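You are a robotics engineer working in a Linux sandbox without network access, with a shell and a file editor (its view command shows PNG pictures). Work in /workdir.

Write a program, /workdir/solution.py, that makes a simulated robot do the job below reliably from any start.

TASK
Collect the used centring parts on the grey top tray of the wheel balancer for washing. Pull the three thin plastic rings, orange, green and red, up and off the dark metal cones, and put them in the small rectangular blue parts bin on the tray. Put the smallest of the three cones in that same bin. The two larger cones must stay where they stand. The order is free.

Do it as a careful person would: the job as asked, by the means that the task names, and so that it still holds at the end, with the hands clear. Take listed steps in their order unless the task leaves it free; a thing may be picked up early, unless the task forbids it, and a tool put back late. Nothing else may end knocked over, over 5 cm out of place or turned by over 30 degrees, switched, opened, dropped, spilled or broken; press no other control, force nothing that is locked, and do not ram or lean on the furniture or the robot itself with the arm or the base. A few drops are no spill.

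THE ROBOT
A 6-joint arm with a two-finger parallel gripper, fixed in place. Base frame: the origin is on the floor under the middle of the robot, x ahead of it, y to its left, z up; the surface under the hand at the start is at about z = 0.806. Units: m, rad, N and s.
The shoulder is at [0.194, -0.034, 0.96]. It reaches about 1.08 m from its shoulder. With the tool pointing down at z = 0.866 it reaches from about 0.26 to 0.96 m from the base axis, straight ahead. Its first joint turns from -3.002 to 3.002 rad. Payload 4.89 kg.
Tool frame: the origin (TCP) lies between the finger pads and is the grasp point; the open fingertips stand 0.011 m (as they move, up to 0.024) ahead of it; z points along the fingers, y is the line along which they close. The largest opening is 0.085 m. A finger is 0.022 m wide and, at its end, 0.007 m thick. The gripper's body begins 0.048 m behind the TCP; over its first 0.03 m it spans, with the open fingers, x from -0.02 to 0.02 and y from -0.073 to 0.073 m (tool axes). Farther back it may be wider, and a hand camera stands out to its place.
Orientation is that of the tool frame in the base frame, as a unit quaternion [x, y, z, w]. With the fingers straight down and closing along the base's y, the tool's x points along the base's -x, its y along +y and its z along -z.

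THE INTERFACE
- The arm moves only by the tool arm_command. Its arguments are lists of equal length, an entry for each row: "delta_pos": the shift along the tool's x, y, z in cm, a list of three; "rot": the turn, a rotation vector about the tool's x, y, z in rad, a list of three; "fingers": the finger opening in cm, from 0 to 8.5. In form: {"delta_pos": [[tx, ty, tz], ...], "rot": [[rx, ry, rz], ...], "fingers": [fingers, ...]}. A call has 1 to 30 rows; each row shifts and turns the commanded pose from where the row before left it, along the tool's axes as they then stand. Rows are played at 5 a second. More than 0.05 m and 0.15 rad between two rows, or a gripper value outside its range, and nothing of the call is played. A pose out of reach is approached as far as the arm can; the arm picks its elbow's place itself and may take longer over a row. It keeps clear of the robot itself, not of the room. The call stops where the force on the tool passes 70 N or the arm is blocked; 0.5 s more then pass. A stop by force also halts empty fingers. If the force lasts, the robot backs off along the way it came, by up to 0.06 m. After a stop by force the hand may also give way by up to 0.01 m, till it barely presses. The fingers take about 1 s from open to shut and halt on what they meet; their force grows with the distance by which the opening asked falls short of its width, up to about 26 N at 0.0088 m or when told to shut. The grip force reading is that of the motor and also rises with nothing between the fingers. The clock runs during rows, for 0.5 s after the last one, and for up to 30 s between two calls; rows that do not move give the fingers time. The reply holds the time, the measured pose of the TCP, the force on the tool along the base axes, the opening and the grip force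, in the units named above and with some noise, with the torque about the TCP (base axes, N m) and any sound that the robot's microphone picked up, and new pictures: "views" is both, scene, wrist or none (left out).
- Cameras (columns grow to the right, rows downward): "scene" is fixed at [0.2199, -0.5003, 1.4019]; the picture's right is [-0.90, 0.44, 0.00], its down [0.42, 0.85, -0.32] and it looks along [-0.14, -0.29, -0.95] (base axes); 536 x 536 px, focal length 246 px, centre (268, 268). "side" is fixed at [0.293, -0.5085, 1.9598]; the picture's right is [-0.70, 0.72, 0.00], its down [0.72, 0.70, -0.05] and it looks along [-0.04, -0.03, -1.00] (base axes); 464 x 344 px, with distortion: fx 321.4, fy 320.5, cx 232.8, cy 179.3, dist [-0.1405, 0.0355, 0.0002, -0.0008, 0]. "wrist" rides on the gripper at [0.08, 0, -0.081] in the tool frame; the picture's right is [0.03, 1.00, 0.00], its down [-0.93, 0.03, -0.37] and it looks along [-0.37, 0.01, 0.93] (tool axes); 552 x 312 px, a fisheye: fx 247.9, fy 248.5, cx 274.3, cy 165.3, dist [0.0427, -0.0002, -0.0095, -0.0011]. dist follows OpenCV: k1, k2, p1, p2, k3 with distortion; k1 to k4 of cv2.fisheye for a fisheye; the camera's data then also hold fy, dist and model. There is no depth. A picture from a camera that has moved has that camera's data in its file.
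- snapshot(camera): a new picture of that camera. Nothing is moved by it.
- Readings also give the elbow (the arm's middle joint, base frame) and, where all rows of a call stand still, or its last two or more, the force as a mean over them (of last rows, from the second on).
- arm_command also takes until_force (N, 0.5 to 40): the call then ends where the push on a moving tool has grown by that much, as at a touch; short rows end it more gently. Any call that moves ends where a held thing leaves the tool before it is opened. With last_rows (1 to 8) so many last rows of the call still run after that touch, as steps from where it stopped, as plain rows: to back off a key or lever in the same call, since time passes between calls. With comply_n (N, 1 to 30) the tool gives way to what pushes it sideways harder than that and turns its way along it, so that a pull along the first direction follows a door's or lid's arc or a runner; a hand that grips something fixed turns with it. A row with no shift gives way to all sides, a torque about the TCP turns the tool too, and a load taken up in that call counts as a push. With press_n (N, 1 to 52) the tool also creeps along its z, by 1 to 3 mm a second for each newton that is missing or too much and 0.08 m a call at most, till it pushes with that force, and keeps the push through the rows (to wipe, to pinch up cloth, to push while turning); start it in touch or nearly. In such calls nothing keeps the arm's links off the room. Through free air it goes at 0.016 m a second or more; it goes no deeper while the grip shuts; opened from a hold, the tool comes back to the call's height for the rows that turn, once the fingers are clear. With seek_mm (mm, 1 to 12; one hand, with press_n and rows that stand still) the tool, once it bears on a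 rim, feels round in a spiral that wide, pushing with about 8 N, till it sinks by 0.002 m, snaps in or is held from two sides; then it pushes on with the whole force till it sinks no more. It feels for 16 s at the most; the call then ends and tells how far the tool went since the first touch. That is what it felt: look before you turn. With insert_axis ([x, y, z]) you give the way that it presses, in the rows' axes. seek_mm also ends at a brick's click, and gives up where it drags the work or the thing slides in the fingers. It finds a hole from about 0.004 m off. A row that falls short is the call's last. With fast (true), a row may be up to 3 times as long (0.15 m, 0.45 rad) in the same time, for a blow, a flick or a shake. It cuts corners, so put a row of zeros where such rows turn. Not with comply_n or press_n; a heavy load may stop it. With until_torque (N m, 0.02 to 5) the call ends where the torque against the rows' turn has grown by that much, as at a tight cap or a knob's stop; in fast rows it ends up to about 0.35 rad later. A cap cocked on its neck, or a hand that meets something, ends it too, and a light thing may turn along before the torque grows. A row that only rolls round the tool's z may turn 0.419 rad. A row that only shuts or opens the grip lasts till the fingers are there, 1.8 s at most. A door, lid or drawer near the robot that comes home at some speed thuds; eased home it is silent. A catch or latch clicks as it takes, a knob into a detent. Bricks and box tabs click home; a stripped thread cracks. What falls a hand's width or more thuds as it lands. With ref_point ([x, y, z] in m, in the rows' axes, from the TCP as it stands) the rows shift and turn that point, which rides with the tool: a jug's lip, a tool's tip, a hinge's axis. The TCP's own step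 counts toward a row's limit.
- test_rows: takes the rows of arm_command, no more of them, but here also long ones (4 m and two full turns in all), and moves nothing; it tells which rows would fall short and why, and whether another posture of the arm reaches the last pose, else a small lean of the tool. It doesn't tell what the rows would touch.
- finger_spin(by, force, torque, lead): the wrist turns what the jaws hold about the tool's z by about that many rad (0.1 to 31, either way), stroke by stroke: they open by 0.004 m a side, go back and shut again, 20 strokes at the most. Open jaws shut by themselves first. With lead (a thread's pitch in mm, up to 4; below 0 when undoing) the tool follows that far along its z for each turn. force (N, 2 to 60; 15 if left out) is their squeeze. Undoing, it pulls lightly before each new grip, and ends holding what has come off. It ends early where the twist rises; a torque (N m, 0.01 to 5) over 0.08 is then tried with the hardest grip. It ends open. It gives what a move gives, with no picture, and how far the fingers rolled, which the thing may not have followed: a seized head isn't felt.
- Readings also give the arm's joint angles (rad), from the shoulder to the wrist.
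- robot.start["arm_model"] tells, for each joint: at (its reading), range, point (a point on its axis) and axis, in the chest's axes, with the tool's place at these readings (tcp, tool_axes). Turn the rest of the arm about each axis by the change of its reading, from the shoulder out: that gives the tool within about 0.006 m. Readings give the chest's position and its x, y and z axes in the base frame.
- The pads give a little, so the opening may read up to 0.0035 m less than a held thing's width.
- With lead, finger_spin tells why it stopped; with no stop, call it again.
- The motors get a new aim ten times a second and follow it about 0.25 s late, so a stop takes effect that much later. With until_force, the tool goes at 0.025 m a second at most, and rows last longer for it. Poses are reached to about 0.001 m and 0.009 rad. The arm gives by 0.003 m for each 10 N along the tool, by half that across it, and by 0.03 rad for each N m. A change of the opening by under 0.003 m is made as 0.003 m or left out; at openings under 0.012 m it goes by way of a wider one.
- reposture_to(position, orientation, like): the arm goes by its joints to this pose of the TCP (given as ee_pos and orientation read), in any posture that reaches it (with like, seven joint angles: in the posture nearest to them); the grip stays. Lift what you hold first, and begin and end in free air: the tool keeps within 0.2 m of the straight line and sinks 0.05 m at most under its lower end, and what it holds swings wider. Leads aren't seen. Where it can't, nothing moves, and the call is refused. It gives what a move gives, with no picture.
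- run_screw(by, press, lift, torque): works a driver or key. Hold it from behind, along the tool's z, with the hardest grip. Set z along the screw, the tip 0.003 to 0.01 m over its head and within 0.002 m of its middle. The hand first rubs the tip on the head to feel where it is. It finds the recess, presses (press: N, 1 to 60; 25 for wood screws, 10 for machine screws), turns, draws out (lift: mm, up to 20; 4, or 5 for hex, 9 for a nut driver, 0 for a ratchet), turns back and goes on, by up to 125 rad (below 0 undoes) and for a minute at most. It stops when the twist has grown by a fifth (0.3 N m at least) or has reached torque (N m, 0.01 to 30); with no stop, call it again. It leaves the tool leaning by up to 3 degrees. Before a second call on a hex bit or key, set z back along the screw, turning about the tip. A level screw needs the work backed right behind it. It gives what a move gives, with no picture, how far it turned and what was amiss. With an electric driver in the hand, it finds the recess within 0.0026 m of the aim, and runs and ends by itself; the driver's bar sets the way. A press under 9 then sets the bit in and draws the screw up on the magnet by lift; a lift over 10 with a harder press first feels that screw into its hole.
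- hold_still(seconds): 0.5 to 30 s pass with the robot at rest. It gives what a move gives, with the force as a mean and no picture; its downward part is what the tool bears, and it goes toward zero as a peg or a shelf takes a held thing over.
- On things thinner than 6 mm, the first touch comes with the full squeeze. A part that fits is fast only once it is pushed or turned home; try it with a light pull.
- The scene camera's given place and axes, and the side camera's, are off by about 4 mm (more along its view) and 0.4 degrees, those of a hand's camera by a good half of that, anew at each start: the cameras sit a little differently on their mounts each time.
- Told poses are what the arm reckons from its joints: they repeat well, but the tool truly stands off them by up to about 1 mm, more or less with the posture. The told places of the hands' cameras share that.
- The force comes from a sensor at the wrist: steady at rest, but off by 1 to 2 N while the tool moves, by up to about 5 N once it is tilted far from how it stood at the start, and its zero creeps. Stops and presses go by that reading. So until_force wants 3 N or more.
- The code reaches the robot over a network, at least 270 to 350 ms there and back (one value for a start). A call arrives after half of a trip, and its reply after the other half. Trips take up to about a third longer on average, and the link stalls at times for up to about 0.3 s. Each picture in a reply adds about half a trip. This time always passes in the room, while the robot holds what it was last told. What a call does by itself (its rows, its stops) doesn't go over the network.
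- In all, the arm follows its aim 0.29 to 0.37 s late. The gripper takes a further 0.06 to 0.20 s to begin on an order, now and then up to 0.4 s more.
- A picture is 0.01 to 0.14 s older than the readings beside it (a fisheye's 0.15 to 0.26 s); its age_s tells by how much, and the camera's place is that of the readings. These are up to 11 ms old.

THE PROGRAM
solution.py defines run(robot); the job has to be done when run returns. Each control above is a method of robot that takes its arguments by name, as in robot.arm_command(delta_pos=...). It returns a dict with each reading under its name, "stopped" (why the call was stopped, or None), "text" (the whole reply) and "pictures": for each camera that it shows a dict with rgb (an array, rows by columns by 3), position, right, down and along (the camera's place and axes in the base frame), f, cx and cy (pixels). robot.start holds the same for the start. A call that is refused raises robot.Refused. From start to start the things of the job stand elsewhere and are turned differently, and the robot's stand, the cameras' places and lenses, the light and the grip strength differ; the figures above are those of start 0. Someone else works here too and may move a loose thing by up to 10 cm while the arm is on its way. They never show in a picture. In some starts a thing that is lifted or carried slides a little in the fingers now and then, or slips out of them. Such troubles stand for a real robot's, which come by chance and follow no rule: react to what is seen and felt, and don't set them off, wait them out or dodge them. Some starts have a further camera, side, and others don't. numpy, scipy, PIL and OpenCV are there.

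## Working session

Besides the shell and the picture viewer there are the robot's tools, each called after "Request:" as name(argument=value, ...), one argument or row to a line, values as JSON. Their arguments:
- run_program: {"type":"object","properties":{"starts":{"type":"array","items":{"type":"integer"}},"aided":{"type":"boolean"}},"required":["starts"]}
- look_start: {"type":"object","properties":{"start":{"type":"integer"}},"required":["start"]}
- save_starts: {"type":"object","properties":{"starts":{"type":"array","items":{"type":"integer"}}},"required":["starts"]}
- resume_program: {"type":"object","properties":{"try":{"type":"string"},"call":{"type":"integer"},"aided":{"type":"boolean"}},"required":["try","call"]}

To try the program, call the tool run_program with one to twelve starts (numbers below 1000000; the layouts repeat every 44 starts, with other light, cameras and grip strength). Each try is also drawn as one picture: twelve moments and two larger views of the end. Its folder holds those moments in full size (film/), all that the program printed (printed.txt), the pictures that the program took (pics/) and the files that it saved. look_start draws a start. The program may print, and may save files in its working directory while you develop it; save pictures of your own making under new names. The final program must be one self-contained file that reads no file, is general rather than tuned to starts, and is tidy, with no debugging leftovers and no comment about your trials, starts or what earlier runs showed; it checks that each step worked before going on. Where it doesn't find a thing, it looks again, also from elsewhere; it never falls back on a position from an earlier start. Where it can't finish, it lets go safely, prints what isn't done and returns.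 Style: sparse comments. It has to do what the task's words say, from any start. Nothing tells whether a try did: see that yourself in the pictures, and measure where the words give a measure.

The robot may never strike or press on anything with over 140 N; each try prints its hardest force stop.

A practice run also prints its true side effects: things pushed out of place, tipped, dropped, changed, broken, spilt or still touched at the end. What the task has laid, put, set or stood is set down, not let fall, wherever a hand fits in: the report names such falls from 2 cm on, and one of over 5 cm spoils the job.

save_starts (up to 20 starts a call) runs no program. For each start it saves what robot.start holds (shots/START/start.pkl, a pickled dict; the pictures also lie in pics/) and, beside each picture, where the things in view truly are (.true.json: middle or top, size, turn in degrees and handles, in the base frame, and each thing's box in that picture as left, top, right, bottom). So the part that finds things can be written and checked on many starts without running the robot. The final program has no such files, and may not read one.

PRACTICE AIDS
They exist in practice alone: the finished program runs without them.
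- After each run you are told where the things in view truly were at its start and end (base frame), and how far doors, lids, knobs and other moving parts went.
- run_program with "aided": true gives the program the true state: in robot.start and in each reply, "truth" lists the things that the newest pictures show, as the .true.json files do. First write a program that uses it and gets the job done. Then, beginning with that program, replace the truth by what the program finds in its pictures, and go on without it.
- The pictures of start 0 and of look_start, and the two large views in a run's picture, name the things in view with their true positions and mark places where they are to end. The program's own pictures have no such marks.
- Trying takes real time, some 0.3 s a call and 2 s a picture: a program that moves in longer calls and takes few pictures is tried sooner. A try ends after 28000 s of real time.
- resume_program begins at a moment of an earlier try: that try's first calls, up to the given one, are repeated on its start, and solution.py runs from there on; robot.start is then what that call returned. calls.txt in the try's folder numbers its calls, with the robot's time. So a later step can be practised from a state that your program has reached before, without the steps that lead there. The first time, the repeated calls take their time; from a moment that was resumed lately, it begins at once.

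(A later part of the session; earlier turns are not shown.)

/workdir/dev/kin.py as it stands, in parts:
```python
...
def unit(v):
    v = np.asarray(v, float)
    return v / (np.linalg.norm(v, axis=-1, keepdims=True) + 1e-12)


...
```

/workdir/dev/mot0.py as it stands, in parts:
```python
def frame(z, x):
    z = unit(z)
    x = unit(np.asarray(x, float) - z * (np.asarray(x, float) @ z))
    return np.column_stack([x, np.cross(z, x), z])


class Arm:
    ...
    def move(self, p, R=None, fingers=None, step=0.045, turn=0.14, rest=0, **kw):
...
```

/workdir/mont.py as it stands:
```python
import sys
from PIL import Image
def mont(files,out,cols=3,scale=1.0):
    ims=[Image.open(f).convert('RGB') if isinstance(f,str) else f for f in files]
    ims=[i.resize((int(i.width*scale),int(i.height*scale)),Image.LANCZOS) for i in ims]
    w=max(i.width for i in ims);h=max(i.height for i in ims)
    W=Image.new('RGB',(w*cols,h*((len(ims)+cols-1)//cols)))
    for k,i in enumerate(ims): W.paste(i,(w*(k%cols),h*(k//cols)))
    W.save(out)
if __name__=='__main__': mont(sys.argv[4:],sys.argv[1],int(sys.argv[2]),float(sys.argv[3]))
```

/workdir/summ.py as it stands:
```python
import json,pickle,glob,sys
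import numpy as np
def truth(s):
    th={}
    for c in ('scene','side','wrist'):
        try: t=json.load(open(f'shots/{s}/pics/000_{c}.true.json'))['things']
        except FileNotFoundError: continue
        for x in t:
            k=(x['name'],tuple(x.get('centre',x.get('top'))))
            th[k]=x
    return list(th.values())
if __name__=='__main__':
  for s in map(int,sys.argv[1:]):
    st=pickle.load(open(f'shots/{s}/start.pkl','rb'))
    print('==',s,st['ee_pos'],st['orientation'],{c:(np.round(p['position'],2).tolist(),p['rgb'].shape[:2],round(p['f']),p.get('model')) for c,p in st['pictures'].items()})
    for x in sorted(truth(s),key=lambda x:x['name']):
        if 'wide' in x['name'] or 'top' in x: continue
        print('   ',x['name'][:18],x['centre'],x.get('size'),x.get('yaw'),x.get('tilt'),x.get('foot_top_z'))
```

View /workdir/pics/a.png

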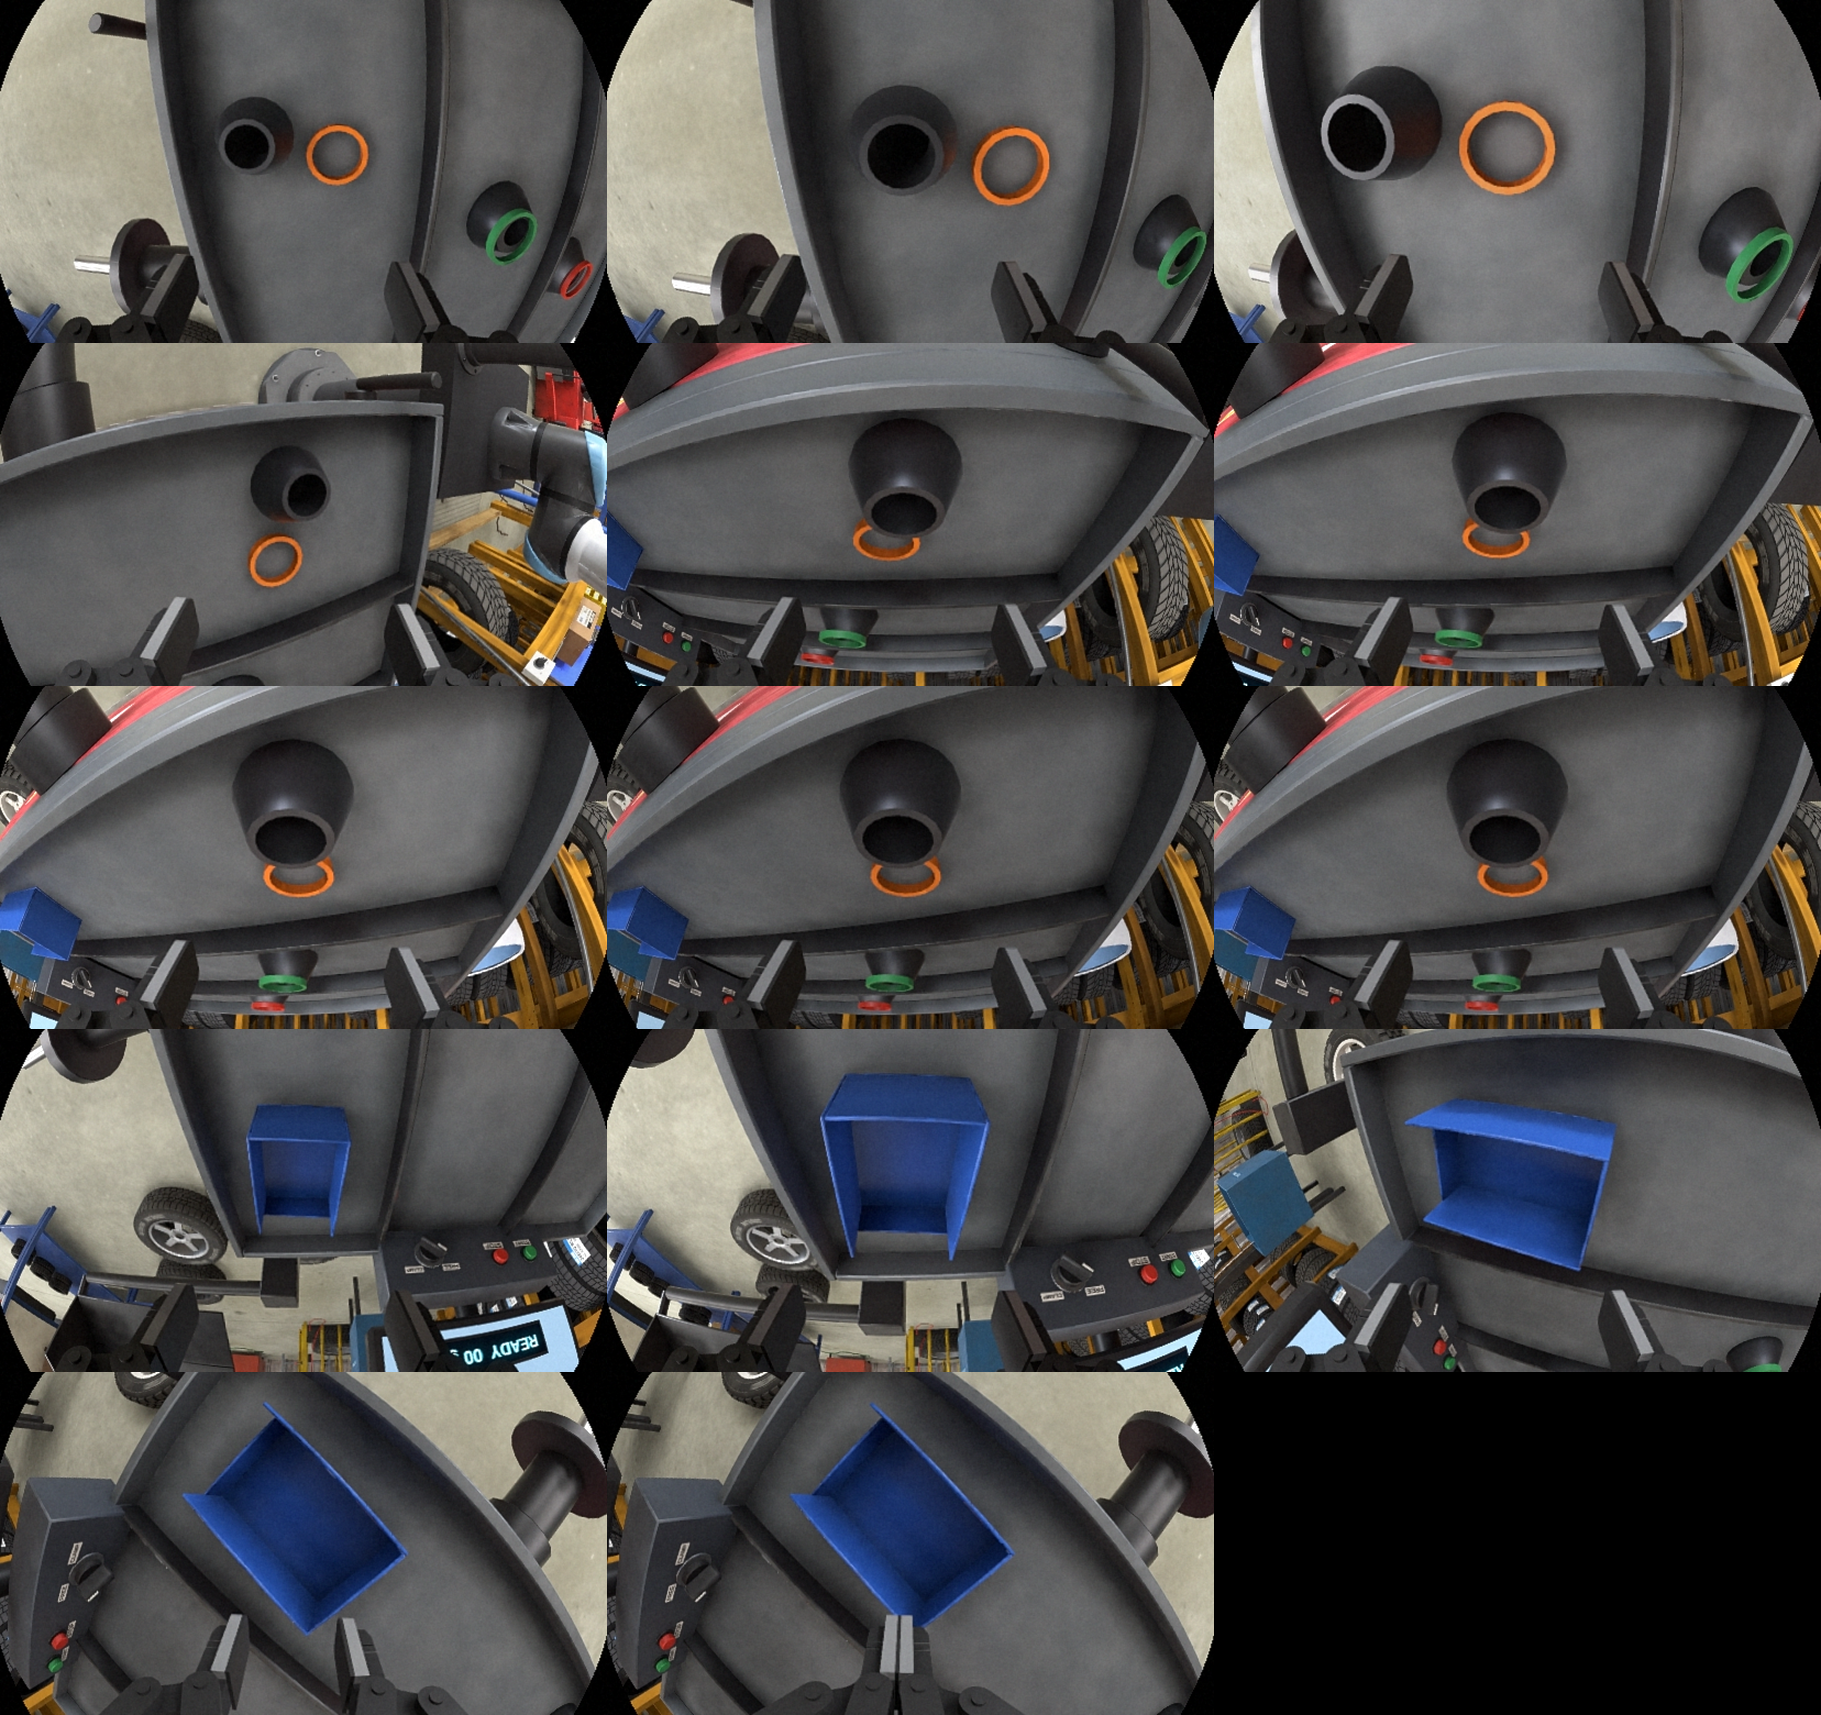

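```bash
cd /workdir; python3 -c "
import pickle
L=pickle.load(open('runs/004_start0/log.pkl','rb'))
for i in (4,5,6,7): print(L[i]['text'].replace('\n',' ; '),'\n')
"; python3 - <<'E'
from PIL import Image
import sys; sys.path.insert(0,'/workdir')
from mont import mont
P='/workdir/runs/004_start0/pics/'
a=Image.open(P+'004_wrist.png').crop((80,45,330,195)).resize((1000,600),Image.BICUBIC)
b=Image.open(P+'009_wrist.png').crop((190,40,340,190)).resize((600,600),Image.BICUBIC)
W=Image.new('RGB',(1600,600));W.paste(a,(0,0));W.paste(b,(1000,0))
W=W.point(lambda v:255*(v/255)**0.6);W.save('/workdir/pics/a.png')
E
```

```text
clock: 13.9 ; ee_pos: [0.11, -0.4797, 0.9187] ; orientation: [0.0, 0.965, 0.002, 0.262] ; contact_force: [2.2, 2.1, 0.3] ; mean force: [2.24, 2.01, 0.33] ; wrist_torque: [-0.23, 0.32, -0.17] ; width: 0.0852 ; grip_force: 0.0 ; joint angles: [-2.0, 0.124, 0.0, 2.073, 1.955, 1.094, -2.058] ; elbow: [0.044, -0.0509, 1.3819] ; joints allow a turn about the tool's z of: [5.061, -0.873] ; chest position: [0.0001, -0.0001, 0.96] ; chest axes: [[1.0, 0.0, 0.0], [0.0, 1.0, 0.0], [0.0, 0.0, 1.0]] 

clock: 15.2 ; ee_pos: [0.1133, -0.4773, 0.9208] ; orientation: [0.028, 0.965, -0.004, 0.261] ; contact_force: [2.7, 1.9, 1.1] ; wrist_torque: [-0.21, 0.44, -0.17] ; width: 0.0852 ; grip_force: 0.0 ; joint angles: [-2.0, 0.103, 0.0, 2.1, 1.988, 1.084, -1.997] ; elbow: [0.0479, -0.0421, 1.3829] ; out of reach, approached as far as the arm can: row 1 (row 1: the arm would meet the robot's body; short by 0.005 m and 0.07 rad) ; joints allow a turn about the tool's z of: [0.0, -1.047] ; chest position: [0.0001, -0.0001, 0.96] ; chest axes: [[1.0, 0.0, 0.0], [0.0, 1.0, 0.0], [0.0, 0.0, 1.0]] 

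clock: 16.7 ; ee_pos: [0.1245, -0.4774, 0.9182] ; orientation: [0.122, 0.956, -0.03, 0.264] ; contact_force: [2.6, 1.2, 0.6] ; wrist_torque: [-0.12, 0.39, -0.15] ; width: 0.0852 ; grip_force: 0.0 ; joint angles: [-1.997, 0.065, 0.0, 2.189, 2.145, 1.044, -1.773] ; elbow: [0.055, -0.0281, 1.3838] ; out of reach, approached as far as the arm can: row 2 (row 2: the arm would meet the robot's body; short by 0.005 m and 0.07 rad) ; joints allow a turn about the tool's z of: [4.712, -1.222] ; chest position: [0.0001, -0.0001, 0.96] ; chest axes: [[1.0, 0.0, 0.0], [0.0, 1.0, 0.0], [0.0, 0.0, 1.0]] 

clock: 18.0 ; ee_pos: [0.1244, -0.4774, 0.9182] ; orientation: [0.122, 0.956, -0.03, 0.264] ; contact_force: [2.7, 1.7, 0.6] ; wrist_torque: [-0.19, 0.4, -0.19] ; width: 0.0852 ; grip_force: 0.0 ; joint angles: [-1.997, 0.065, 0.0, 2.189, 2.145, 1.044, -1.773] ; elbow: [0.055, -0.0281, 1.3838] ; out of reach, approached as far as the arm can: row 1 (row 1: the arm would meet the robot's body; short by 0.03 m and 0.14 rad) ; joints allow a turn about the tool's z of: [4.712, -1.222] ; chest position: [0.0001, -0.0001, 0.96] ; chest axes: [[1.0, 0.0, 0.0], [0.0, 1.0, 0.0], [0.0, 0.0, 1.0]] 
```

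View /workdir/pics/a.png

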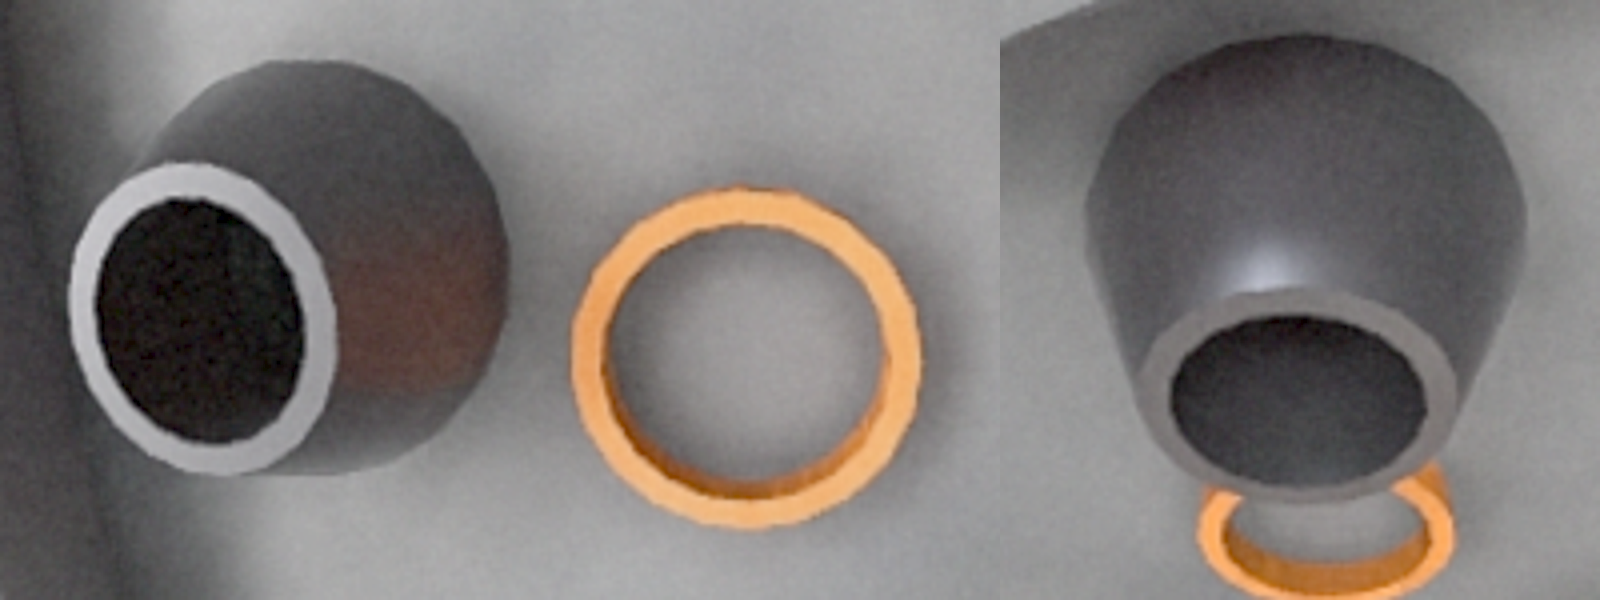

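View /workdir/runs/004_start0/film.png

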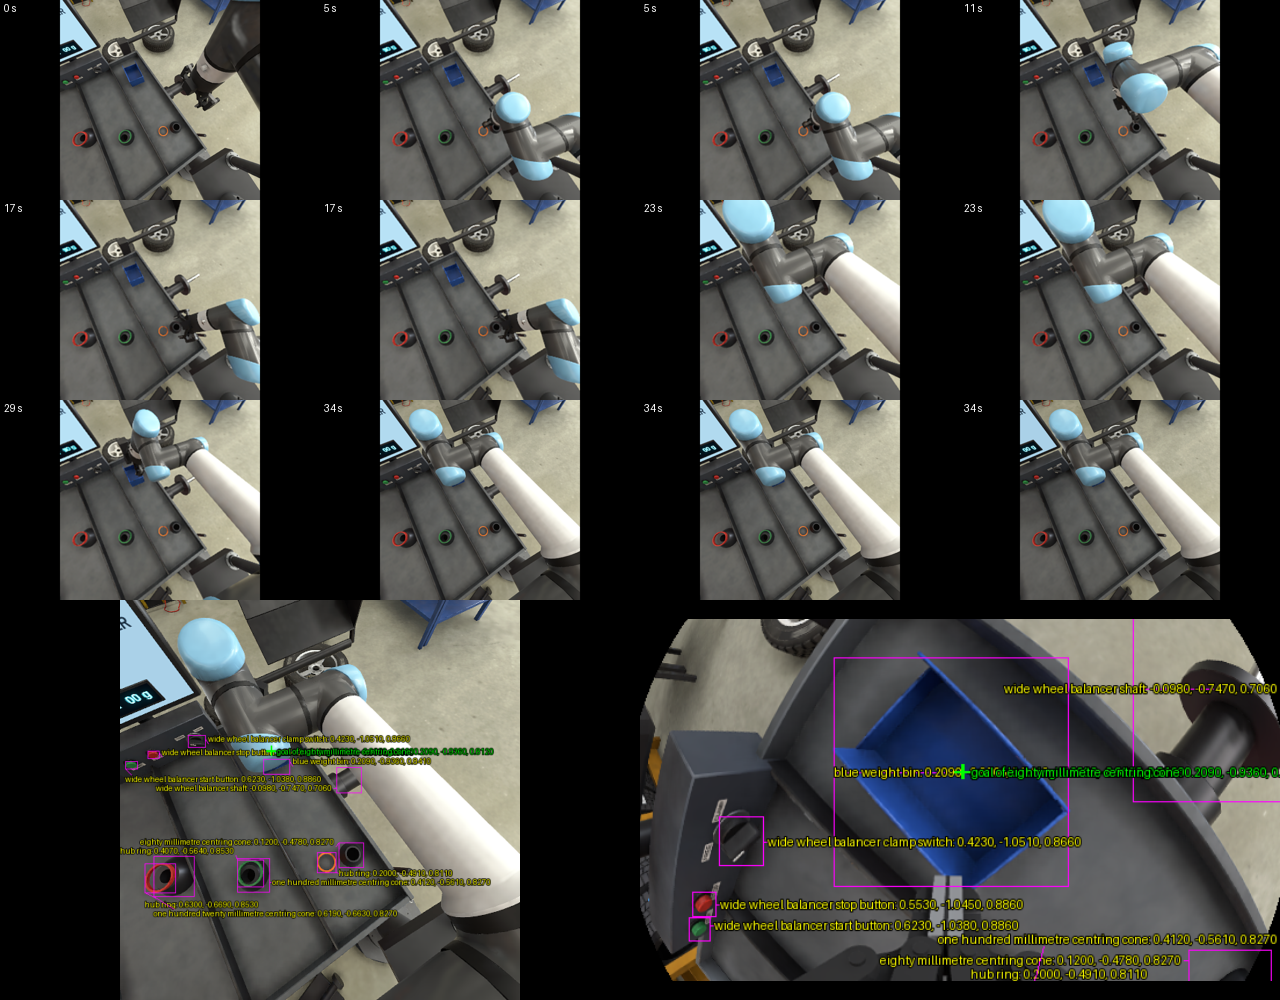

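```bash
cd /workdir; cat > dev/ex2.py <<'E'

import pickle
def run(robot):
    a = Arm(robot)
    log = []
    R = frame([0, 0, -1], [0, 1, 0])
    def probe(name, x, y, z0, z1):
        a.move([x, y, 0.93], R, fingers=0.0)
        a.move([x, y, z0 + 0.024], R, rest=1)
        r = a.move([x, y, z1 + 0.024], R, until_force=3, step=0.002)
        print("PROBE", name, "tip z", round(a.p[2] - 0.024, 4), r["stopped"], r["contact_force"])
        a.move([x, y, 0.93], R)
        return r
    r = probe("floor", 0.17, -0.6, 0.82, 0.795)
    print(r["text"])
    probe("ring hole", 0.2, -0.491, 0.825, 0.795)
    probe("ring wall", 0.2, -0.491 + 0.024, 0.825, 0.795)
    probe("bore", 0.12, -0.478, 0.855, 0.80)
    probe("cone rim", 0.12, -0.478 + 0.022, 0.855, 0.80)
    # ring wall grasp
    R = frame([0, 0, -1], [-1, 0, 0])
    p = np.array([0.2, -0.491 - 0.024, 0.808 + 0.024])
    a.move(p + [0, 0, 0.08], R, fingers=0.025, rest=2)
    log.append(a.move(p, R, step=0.02, rest=1, views="wrist"))
    log.append(a.move(p, R, fingers=0, views="wrist")); print(a.r["text"])
    log.append(a.move(p + [0, 0, 0.08], R, step=0.02, rest=2, views="wrist")); print([t for t in a.r["truth"] if "ring" == t["name"][-4:]])
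    a.move(p + [0, -0.12, 0.08], R)
    a.move(p + [0, -0.12, 0.01], R)
    log.append(a.move(p + [0, -0.12, -0.01], R, until_force=3, step=0.002, views="wrist"))
    a.move(a.p, R, fingers=0.015)
    a.move(p + [0, -0.12, 0.10], R)
    # cone wall grasp
    p = np.array([0.12, -0.478 - 0.025, 0.823 + 0.024])
    a.move(p + [0, 0, 0.08], R, fingers=0.035, rest=2)
    log.append(a.move(p, R, step=0.02, rest=2, views="wrist"))
    log.append(a.move(p, R, fingers=0, views="wrist"))
    log.append(a.move(p + [0, 0, 0.08], R, step=0.02, rest=3, views="wrist")); print([t for t in a.r["truth"] if "eighty" in t["name"]]); print(a.r["text"])
    a.move(p + [0, -0.2, 0.08], R)
    log.append(a.move(p + [0, 0, 0.08], R, rest=3, views="wrist")); print([t for t in a.r["truth"] if "eighty" in t["name"]])
    a.move(p + [0, 0, 0.01], R)
    a.move(p + [0, 0, -0.01], R, until_force=3, step=0.002)
    a.move(a.p, R, fingers=0.03)
    a.move(p + [0, 0, 0.08], R)
    # cone outside grasp
    p = np.array([0.12, -0.478, 0.818 + 0.018])
    a.move(p + [0, 0, 0.08], R, fingers=0.085, rest=3)
    log.append(a.move(p, R, step=0.02, rest=2, views="wrist"))
    log.append(a.move(p, R, fingers=0, views="wrist"))
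    log.append(a.move(p + [0, 0, 0.03], R, step=0.01, rest=8, views="wrist")); print([t for t in a.r["truth"] if "eighty" in t["name"]])
    a.move(p + [0, 0, -0.01], R, until_force=3, step=0.002)
    a.move(a.p, R, fingers=0.085)
    a.move(p + [0, 0, 0.1], R)
    # green ring off its cone
    p = np.array([0.407, -0.564 - 0.029, 0.85 + 0.024])
    a.move(p + [0, 0, 0.08], R, fingers=0.022, rest=2)
    log.append(a.move(p, R, step=0.02, rest=1, views="wrist"))
    log.append(a.move(p, R, fingers=0, views="wrist"))
    log.append(a.move(p + [0, 0, 0.08], R, step=0.02, rest=2, views="wrist")); print([t for t in a.r["truth"] if "ring" == t["name"][-4:]])
    a.move(p + [0, -0.12, 0.08], R)
    a.move(p + [0, -0.12, -0.03], R)
    a.move(p + [0, -0.12, -0.05], R, until_force=3, step=0.002)
    a.move(a.p, R, fingers=0.015)
    a.move(p + [0, -0.12, 0.10], R)
    log.append(a.move([0.45, -0.62, 0.95], R, fingers=0.085, rest=3, views="wrist"))
    pickle.dump(log, open("log.pkl", "wb"))
E
cat dev/kin.py dev/mot0.py dev/ex2.py > solution.py
```

```text
(no output)
```

Request:
run_program(
  starts=[0],
  aided=true,
)

```text
start 0: the program ran to its end; ended at 117 s after 56 calls; force stops 0; side effects: none; picture: runs/005_start0/film.png
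truly, at the start (base frame, m): hub ring middle [0.407, -0.564, 0.853], turned 13.0 degrees; blue weight bin top [0.209, -0.936, 0.809], turned 0.0 degrees; hub ring middle [0.63, -0.669, 0.853], turned -130.0 degrees; hub ring middle [0.2, -0.491, 0.811], turned 58.0 degrees; blue weight bin middle [0.209, -0.936, 0.841], turned 0.0 degrees; eighty millimetre centring cone middle [0.12, -0.478, 0.827], turned 4.0 degrees; one hundred millimetre centring cone middle [0.412, -0.561, 0.827], turned -94.0 degrees; one hundred twenty millimetre centring cone middle [0.619, -0.663, 0.827], turned 140.0 degrees; wide wheel balancer distance arm middle [0.018, -0.373, 0.809], slid to -0.0 (shut 0.0, open 0.18); wide wheel balancer shaft middle [-0.098, -0.747, 0.706], turned to -0.0 degrees (shut 0.0, open 360.0)
truly, at the end (base frame, m): hub ring middle [0.405, -0.685, 0.811], turned 18.0 degrees; blue weight bin top [0.209, -0.936, 0.809], turned 0.0 degrees; hub ring middle [0.63, -0.669, 0.853], turned -130.0 degrees; hub ring middle [0.202, -0.611, 0.811], turned 54.0 degrees; blue weight bin middle [0.209, -0.936, 0.841], turned 0.0 degrees; eighty millimetre centring cone middle [0.124, -0.478, 0.827], turned 0.0 degrees; one hundred millimetre centring cone middle [0.412, -0.561, 0.827], turned -94.0 degrees; one hundred twenty millimetre centring cone middle [0.619, -0.663, 0.827], turned 140.0 degrees; wide wheel balancer clamp switch middle [0.423, -1.051, 0.866], turned to -0.0 degrees (shut 0.0, open 90.0); wide wheel balancer stop button middle [0.553, -1.045, 0.886], slid to -0.0 (shut 0.0, open 0.004)
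truly, parts that move: wide wheel balancer distance arm slides from 0 (shut) to 180 (open) mm: -0 at the start, -0 to -0 on the way, -0 at the end; wide wheel balancer shaft turns from 0 (shut) to 360 (open) degrees: -0 at the start, -0 to -0 on the way, -0 at the end; wide wheel balancer clamp switch turns from 0 (shut) to 90 (open) degrees: -0 at the start, -0 to -0 on the way, -0 at the end; wide wheel balancer stop button slides from 0 (shut) to 4 (open) mm: -0 at the start, -0 to -0 on the way, -0 at the end; wide wheel balancer start button slides from 0 (shut) to 4 (open) mm: -0 at the start, -0 to -0 on the way, -0 at the end
0.004] F [-0.2, 0.5, -5.2] w 0.0592 21.8 None 89.8
[{'name': 'eighty millimetre centring cone', 'centre': [0.121, -0.478, 0.842], 'size': [0.075, 0.071, 0.042], 'yaw': 0.0, 'tilt': 27, 'foot_top_z': [0.806, 0.878]}]
move [ 0.12  -0.478  0.826] err mm [ 0.8  0.1 22.9] rad [-0.     0.006  0.004] F [-0.7, 0.7, -5.0] w 0.0576 23.7 stopped in row 10: the force on the tool changed by as much as was asked; the commanded pose now lies on the row's line, as far along as the tool got 93.0
move [ 0.1208 -0.4779  0.8489] err mm [-0.1 -0.1  0.1] rad [-0.004 -0.002  0.004] F [0.2, 0.1, 0.0] w 0.0852 0.1 None 94.8
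move [ 0.12  -0.478  0.936] err mm [-0.8 -0.2  0.6] rad [-0.002 -0.006 -0.006] F [-0.2, -0.3, 0.3] w 0.0852 0.1 None 96.1
move [ 0.407 -0.593  0.954] err mm [ 0.4 -0.1 -2.5] rad [0.006 0.004 0.004] F [-0.3, 0.1, 0.1] w 0.022 0.1 None 98.8
move [ 0.407 -0.593  0.874] err mm [-0.1 -0.4  0. ] rad [-0.004  0.002 -0.006] F [-0.5, 0.4, 0.5] w 0.022 0.1 None 100.8
move [ 0.407 -0.593  0.874] err mm [-0.1 -0.5  0.2] rad [ 0.004 -0.004  0.004] F [0.9, -0.3, 0.5] w 0.004 22.1 None 102.7
move [ 0.407 -0.593  0.954] err mm [ 0.1  1.  -0.3] rad [-0.006  0.    -0.006] F [0.2, 0.6, -0.5] w 0.004 22.2 None 105.0
[{'name': 'hub ring', 'centre': [0.405, -0.565, 0.933], 'size': [0.063, 0.066, 0.01], 'yaw': 18.0, 'tilt': 0, 'foot_top_z': [0.927, 0.938]}, {'name': 'hub ring', 'centre': [0.63, -0.669, 0.853], 'size': [0.068, 0.072, 0.01], 'yaw': -130.0, 'tilt': 0, 'foot_top_z': [0.848, 0.858]}, {'name': 'hub ring', 'centre': [0.202, -0.611, 0.811], 'size': [0.052, 0.055, 0.01], 'yaw': 54.0, 'tilt': 180, 'foot_top_z': [0.806, 0.816]}]
move [ 0.407 -0.713  0.954] err mm [ 0.4 -0.4 -0.3] rad [0.004 0.006 0.004] F [-0.7, 0.1, -0.9] w 0.004 22.5 None 106.7
move [ 0.407 -0.713  0.844] err mm [ 0.5  0.2 -0.2] rad [ 0.    -0.004  0.004] F [0.2, 0.3, -0.7] w 0.004 21.8 None 108.3
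move [ 0.407 -0.713  0.824] err mm [-0.6  0.7  8.1] rad [ 0.002 -0.002 -0.006] F [0.3, -0.1, 0.3] w 0.004 21.6 stopped in row 8: the force on the tool changed by as much as was asked; the commanded pose now lies on the row's line, as far along as the tool got 110.7
move [ 0.4064 -0.7123  0.8321] err mm [0. 0. 0.] rad [ 0.002 -0.002  0.004] F [0.2, 0.4, 0.2] w 0.0148 0.0 None 112.5
move [ 0.407 -0.713  0.974] err mm [0.6 0.2 0. ] rad [-0.006  0.002  0.004] F [0.6, 0.2, 0.2] w 0.0148 0.1 None 114.2
move [ 0.45 -0.62  0.95] err mm [ 0.8 -0.6  0.3] rad [-0.004  0.    -0.004] F [-0.5, -0.1, -0.6] w 0.0852 0.1 None 116.3
```

```bash
cd /workdir; cut -c1-190 runs/005_start0/printed.txt | grep -v "^chest\|^elbow\|^joint" | sed 's/rad \[[^]]*\]//' | grep -v "None" | head -70;  cut -c1-190 runs/005_start0/printed.txt | grep ^move | sed -n '21,45p'| sed 's/rad \[[^]]*\]//'; python3 mont.py pics/a.png 3 0.9 $(ls runs/005_start0/pics/*wrist.png | tail -15)
```

```text
move [ 0.17  -0.6    0.819] err mm [-0.8  0.2 11. ]  F [-0.4, 0.9, 0.8] w 0.0 20.1 stopped in row 10: the force on the tool changed by as much as was asked; the 
PROBE floor tip z 0.806 stopped in row 10: the force on the tool changed by as much as was asked; the commanded pose now lies on the row's line, as far along as the tool got [-0.4, 0.9, 0.8]
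clock: 7.6
ee_pos: [0.1692, -0.5998, 0.83]
orientation: [0.706, 0.708, 0.001, 0.001]
contact_force: [-0.4, 0.9, 0.8]
wrist_torque: [-0.11, -0.04, 0.02]
width: 0.0
grip_force: 20.1
stopped in row 10: the force on the tool changed by as much as was asked; the commanded pose now lies on the row's line, as far along as the tool got
move [ 0.2   -0.491  0.819] err mm [-0.1  0.2 11.2]  F [0.1, 0.1, 0.6] w 0.0 19.7 stopped in row 12: the force on the tool changed by as much as was asked; the c
PROBE ring hole tip z 0.8062 stopped in row 12: the force on the tool changed by as much as was asked; the commanded pose now lies on the row's line, as far along as the tool got [0.1, 0.1, 
move [ 0.2   -0.467  0.819] err mm [ 0.1  0.3 20.7]  F [0.2, -0.1, 0.0] w 0.0 19.7 stopped in row 7: the force on the tool changed by as much as was asked; the c
PROBE ring wall tip z 0.8157 stopped in row 7: the force on the tool changed by as much as was asked; the commanded pose now lies on the row's line, as far along as the tool got [0.2, -0.1, 
move [ 0.12  -0.478  0.824] err mm [ 0.9 -0.7  8.8]  F [-0.2, 0.6, -0.4] w 0.0 20.5 stopped in row 26: the force on the tool changed by as much as was asked; the
PROBE bore tip z 0.8088 stopped in row 26: the force on the tool changed by as much as was asked; the commanded pose now lies on the row's line, as far along as the tool got [-0.2, 0.6, -0.4
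move [ 0.12  -0.456  0.824] err mm [ 0.4  0.4 48.1]  F [0.2, 1.0, 0.4] w 0.0 16.5 stopped in row 6: the force on the tool changed by as much as was asked; the comma
PROBE cone rim tip z 0.8481 stopped in row 6: the force on the tool changed by as much as was asked; the commanded pose now lies on the row's line, as far along as the tool got [0.2, 1.0, 0.
clock: 48.5
ee_pos: [0.1998, -0.5147, 0.8319]
orientation: [0.0, 1.0, 0.002, -0.001]
contact_force: [-0.2, 0.4, 0.3]
wrist_torque: [-0.05, -0.03, 0.0]
width: 0.0124
grip_force: 25.7
[{'name': 'hub ring', 'centre': [0.407, -0.564, 0.853], 'size': [0.063, 0.066, 0.01], 'yaw': 13.0, 'tilt': 0, 'foot_top_z': [0.848, 0.858]}, {'name': 'hub ring', 'centre': [0.63, -0.669, 0.8
move [ 0.2   -0.635  0.822] err mm [ 0.1 -0.4 10. ]  F [-0.4, 0.4, 0.3] w 0.0124 26.8 stopped in row 7: the force on the tool changed by as much as was asked; the comm
[{'name': 'eighty millimetre centring cone', 'centre': [0.121, -0.48, 0.908], 'size': [0.075, 0.071, 0.042], 'yaw': 3.0, 'tilt': 1, 'foot_top_z': [0.886, 0.929]}]
clock: 68.5
ee_pos: [0.1211, -0.5032, 0.9275]
orientation: [0.003, 1.0, -0.003, -0.002]
contact_force: [-0.1, -0.1, -5.5]
mean force: [-0.05, 0.05, -5.34]
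wrist_torque: [-0.12, -0.02, -0.01]
width: 0.018
grip_force: 25.8
[{'name': 'eighty millimetre centring cone', 'centre': [0.121, -0.48, 0.907], 'size': [0.075, 0.071, 0.042], 'yaw': 3.0, 'tilt': 0, 'foot_top_z': [0.886, 0.928]}]
move [ 0.12  -0.503  0.837] err mm [-0.1 -0.7 10.3]  F [-0.5, -0.2, -5.0] w 0.0176 25.4 stopped in row 7: the force on the tool changed by as much as was asked; the co
[{'name': 'eighty millimetre centring cone', 'centre': [0.121, -0.478, 0.842], 'size': [0.075, 0.071, 0.042], 'yaw': 0.0, 'tilt': 27, 'foot_top_z': [0.806, 0.878]}]
move [ 0.12  -0.478  0.826] err mm [ 0.8  0.1 22.9]  F [-0.7, 0.7, -5.0] w 0.0576 23.7 stopped in row 10: the force on the tool changed by as much as was asked; the
[{'name': 'hub ring', 'centre': [0.405, -0.565, 0.933], 'size': [0.063, 0.066, 0.01], 'yaw': 18.0, 'tilt': 0, 'foot_top_z': [0.927, 0.938]}, {'name': 'hub ring', 'centre': [0.63, -0.669, 0.8
move [ 0.407 -0.713  0.824] err mm [-0.6  0.7  8.1]  F [0.3, -0.1, 0.3] w 0.004 21.6 stopped in row 8: the force on the tool changed by as much as was asked; the co
move [ 0.2   -0.515  0.912] err mm [0.1 0.  0. ]  F [-0.4, -0.1, -0.1] w 0.0248 0.0 None 44.5
move [ 0.2   -0.515  0.832] err mm [ 0.2 -0.6 -0.3]  F [0.3, 0.3, -0.1] w 0.0248 0.1 None 46.7
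move [ 0.2   -0.515  0.832] err mm [-0.2  0.3 -0.1]  F [-0.2, 0.4, 0.3] w 0.0124 25.7 None 48.5
move [ 0.2   -0.515  0.912] err mm [ 0.  -0.1  0.1]  F [0.7, -0.1, -0.3] w 0.0124 25.4 None 51.0
move [ 0.2   -0.635  0.912] err mm [-0.2  0.   1.1]  F [0.1, 1.5, -0.2] w 0.0124 25.9 None 52.7
move [ 0.2   -0.635  0.842] err mm [ 0.4 -0.1 -0.1]  F [0.3, 0.8, 0.2] w 0.0124 26.0 None 54.0
move [ 0.2   -0.635  0.822] err mm [ 0.1 -0.4 10. ]  F [-0.4, 0.4, 0.3] w 0.0124 26.8 stopped in row 7: the force on the tool changed by as much as was asked; the comm
move [ 0.2001 -0.6354  0.832 ] err mm [0.  0.  0.1]  F [-0.2, 0.2, 0.3] w 0.0148 0.1 None 58.2
move [ 0.2   -0.635  0.932] err mm [-0.7  0.3  0.3]  F [-0.4, 0.4, -0.4] w 0.0148 0.0 None 59.7
move [ 0.12  -0.503  0.927] err mm [ 0.8  0.5 -0.1]  F [0.0, 0.3, -0.1] w 0.0348 0.1 None 61.8
move [ 0.12  -0.503  0.847] err mm [-0.1 -0.2 -0.2]  F [-0.4, 0.2, 0.5] w 0.0348 0.1 None 63.9
move [ 0.12  -0.503  0.847] err mm [-0.1 -0.2 -0.1]  F [-0.4, 0.7, 0.6] w 0.018 25.6 None 65.8
move [ 0.12  -0.503  0.927] err mm [ 1.1 -0.2  0.5]  F [-0.1, -0.1, -5.5] w 0.018 25.8 None 68.5
move [ 0.12  -0.703  0.927] err mm [-0.4 -0.7 -1.6]  F [0.6, 0.4, -5.8] w 0.018 25.8 None 70.7
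move [ 0.12  -0.503  0.927] err mm [ 0.8  0.5 -0.1]  F [0.0, 0.3, -5.5] w 0.018 25.2 None 73.3
move [ 0.12  -0.503  0.857] err mm [-0.4 -0.3 -0.2]  F [0.4, 0.7, -5.3] w 0.018 26.1 None 74.8
move [ 0.12  -0.503  0.837] err mm [-0.1 -0.7 10.3]  F [-0.5, -0.2, -5.0] w 0.0176 25.4 stopped in row 7: the force on the tool changed by as much as was asked; the co
move [ 0.1199 -0.5037  0.8473] err mm [ 0.  -0.2  0. ]  F [-0.2, 0.6, 0.3] w 0.0304 0.0 None 79.0
move [ 0.12  -0.503  0.927] err mm [0.3 0.5 0.3]  F [-0.5, 0.8, -0.3] w 0.0304 0.1 None 80.3
move [ 0.12  -0.478  0.916] err mm [ 0.1 -0.6  0.2]  F [0.3, 0.5, -0.3] w 0.0852 0.0 None 82.0
move [ 0.12  -0.478  0.836] err mm [0.4 0.3 0.2]  F [-0.2, 0.0, 0.4] w 0.0852 0.0 None 84.4
move [ 0.12  -0.478  0.836] err mm [-0.6 -0.2  0.6]  F [0.4, 1.2, 5.0] w 0.0664 25.0 None 86.5
move [ 0.12  -0.478  0.866] err mm [ 0.6 -0.1 -0.5]  F [-0.2, 0.5, -5.2] w 0.0592 21.8 None 89.8
move [ 0.12  -0.478  0.826] err mm [ 0.8  0.1 22.9]  F [-0.7, 0.7, -5.0] w 0.0576 23.7 stopped in row 10: the force on the tool changed by as much as was asked; the
move [ 0.1208 -0.4779  0.8489] err mm [-0.1 -0.1  0.1]  F [0.2, 0.1, 0.0] w 0.0852 0.1 None 94.8
```

View /workdir/pics/a.png

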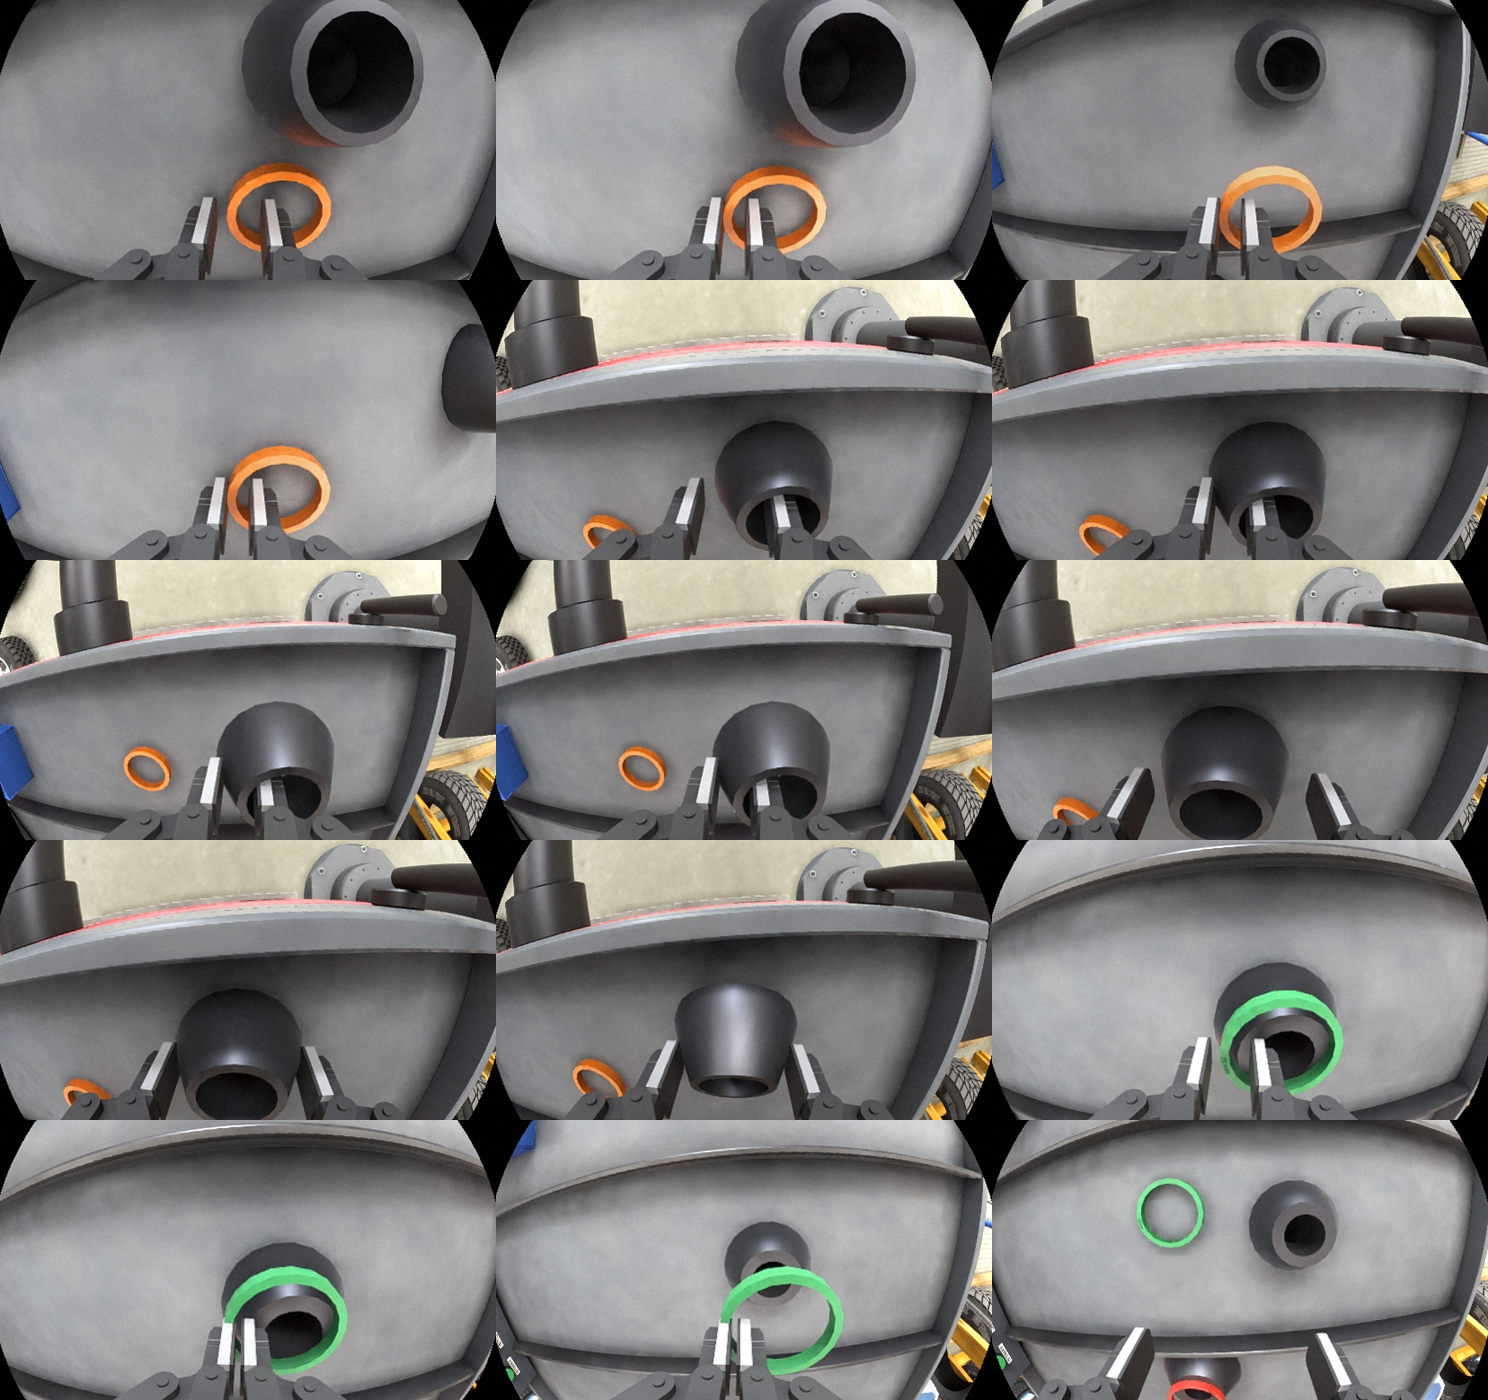

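```bash
cd /workdir; cat > dev/cam.py <<'E'


class View:
    """One picture with its camera model."""

    def __init__(self, pic):
        self.rgb = np.asarray(pic["rgb"])
        self.pos = np.asarray(pic["position"], float)
        axes = np.array([pic["right"], pic["down"], pic["along"]], float)
        u, _, vt = np.linalg.svd(axes)
        self.axes = u @ vt
        self.f = np.array([pic["f"], pic.get("fy") or pic["f"]], float)
        self.c = np.array([pic["cx"], pic["cy"]], float) - 0.5
        self.fisheye = pic.get("model") == "fisheye"
        dist = pic.get("dist")
        self.dist = np.zeros(5) if dist is None else np.asarray(dist, float)
        self.size = np.array(self.rgb.shape[1::-1])

    def _distort(self, x, y):
        k1, k2, p1, p2, k3 = self.dist
        s = np.minimum(x * x + y * y, 4.0)
        g = 1 + s * (k1 + s * (k2 + s * k3))
        return (x * g + 2 * p1 * x * y + p2 * (s + 2 * x * x),
                y * g + 2 * p2 * x * y + p1 * (s + 2 * y * y))

    def _bend(self, t):
        k, s = self.dist, np.minimum(t * t, 2.0)
        return 1 + s * (k[0] + s * (k[1] + s * (k[2] + s * k[3])))

    def project(self, pts):
        c = (np.asarray(pts, float) - self.pos) @ self.axes.T
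        if self.fisheye:
            r = np.hypot(c[..., 0], c[..., 1]) + 1e-12
            t = np.arctan2(r, c[..., 2])
            xy = c[..., :2] * (t * self._bend(t) / r)[..., None]
        else:
            z = np.maximum(c[..., 2], 1e-3)
            xy = np.stack(self._distort(c[..., 0] / z, c[..., 1] / z), -1)
        return xy * self.f + self.c

    def rays(self, px):
        xy = (np.asarray(px, float) - self.c) / self.f
        if self.fisheye:
            r = np.linalg.norm(xy, axis=-1) + 1e-12
            t = r
            for _ in range(8):
                t = r / self._bend(t)
            c = np.concatenate([xy * (np.sin(t) / r)[..., None], np.cos(t)[..., None]], -1)
        else:
            q = xy
            for _ in range(12):
                q = q + xy - np.stack(self._distort(q[..., 0], q[..., 1]), -1)
            c = unit(np.concatenate([q, np.ones_like(q[..., :1])], -1))
        return c @ self.axes

    def on_level(self, px, z):
        d = self.rays(px)
        return self.pos + d * ((z - self.pos[2]) / np.minimum(d[..., 2], -1e-3))[..., None]
E
cat > dv.py <<'E'
import pickle, json, cv2, numpy as np
from summ import truth
from mont import mont
from PIL import Image
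np.set_printoptions(precision=4,suppress=True,linewidth=200)
exec(open('/workdir/dev/kin.py').read()); exec(open('/workdir/dev/cam.py').read())
def st(s): return pickle.load(open(f'/workdir/shots/{s}/start.pkl','rb'))
def rect(v,o,yaw,z,ext=(-.7,.7,-.8,.5),res=0.002):
    X,Y=np.meshgrid(np.arange(ext[0],ext[1],res),np.arange(ext[3],ext[2],-res))
    c,s=np.cos(yaw),np.sin(yaw)
    P=np.stack([o[0]+c*X-s*Y,o[1]+s*X+c*Y,X*0+z],-1)
    px=v.project(P).astype(np.float32)
    return cv2.remap(v.rgb,px[...,0],px[...,1],cv2.INTER_CUBIC)
def grid(im,ext,res,step):
    im=im.copy()
    for x in np.arange(np.ceil(ext[0]/step),ext[1]/step)*step:
        i=int(round((x-ext[0])/res)); im[::6,min(i,im.shape[1]-1)]=(255,255,0); cv2.putText(im,f'{x:.2f}',(i,12),0,0.35,(255,255,0))
    for y in np.arange(np.ceil(ext[2]/step),ext[3]/step)*step:
        j=int(round((ext[3]-y)/res)); im[min(j,im.shape[0]-1),::6]=(255,255,0); cv2.putText(im,f'{y:.2f}',(0,j),0,0.35,(255,255,0))
    return im
def gam(im,g=0.6): return (255*(im/255.)**g).astype(np.uint8)
E
python3 - <<'E'
import os; os.chdir('/workdir')
import sys; sys.path.insert(0,'.')
from dv import *
for s in range(44):
    T={x['name'][20:]:x for x in truth(s) if 'wide' in x['name']}
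    z=[x for x in truth(s) if 'cone' in x['name']][0]['foot_top_z'][0]
    if T: print(s,z,{k:x['centre'] for k,x in T.items()})
S=st(0); yaw=0.1; o=(0.41,-0.70); ext=(-.7,.7,-.8,.5)
ims=[Image.fromarray(grid(gam(rect(View(S['pictures'][c]),o,yaw,0.846,ext,0.0015)),ext,0.0015,0.1)) for c in ('scene','side')]
mont(ims,'pics/a.png',2)
E
```

```text
0 0.806 {'distance arm': [0.018, -0.373, 0.809], 'shaft': [-0.098, -0.747, 0.706]}
1 0.819 {'start button': [0.732, -0.048, 0.899], 'stop button': [0.782, -0.097, 0.899]}
3 0.805 {'shaft': [-0.145, -0.654, 0.705]}
4 0.812 {'shaft': [-0.078, -0.669, 0.712]}
5 0.807 {'distance arm': [-0.029, -0.366, 0.81]}
6 0.801 {'start button': [0.537, 0.323, 0.881], 'stop button': [0.607, 0.327, 0.881], 'clamp switch': [0.737, 0.328, 0.861]}
7 0.816 {'shaft': [-0.148, -0.742, 0.716]}
9 0.811 {'distance arm': [0.061, -0.395, 0.813]}
10 0.807 {'distance arm': [-0.021, -0.366, 0.809]}
11 0.807 {'distance arm': [0.041, -0.312, 0.81]}
12 0.811 {'distance arm': [0.38, -0.115, 0.814]}
16 0.813 {'distance arm': [0.236, -0.35, 0.816]}
18 0.81 {'distance arm': [0.011, -0.365, 0.813]}
19 0.814 {'shaft': [-0.028, -0.689, 0.714]}
20 0.806 {'distance arm': [-0.016, -0.382, 0.809]}
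22 0.803 {'distance arm': [0.087, -0.355, 0.805]}
23 0.802 {'distance arm': [0.058, -0.312, 0.805]}
25 0.812 {'distance arm': [0.356, 0.146, 0.814]}
28 0.813 {'distance arm': [-0.021, -0.343, 0.816]}
30 0.816 {'distance arm': [-0.03, -0.398, 0.819]}
31 0.803 {'distance arm': [0.031, -0.375, 0.805]}
32 0.817 {'distance arm': [0.046, -0.316, 0.82]}
34 0.803 {'shaft': [-0.207, -0.658, 0.703]}
36 0.811 {'distance arm': [0.079, -0.348, 0.814]}
37 0.8 {'distance arm': [-0.03, -0.385, 0.803]}
38 0.806 {'distance arm': [0.074, -0.324, 0.808]}
40 0.818 {'distance arm': [0.08, -0.396, 0.821]}
41 0.815 {'distance arm': [0.046, -0.326, 0.818]}
```

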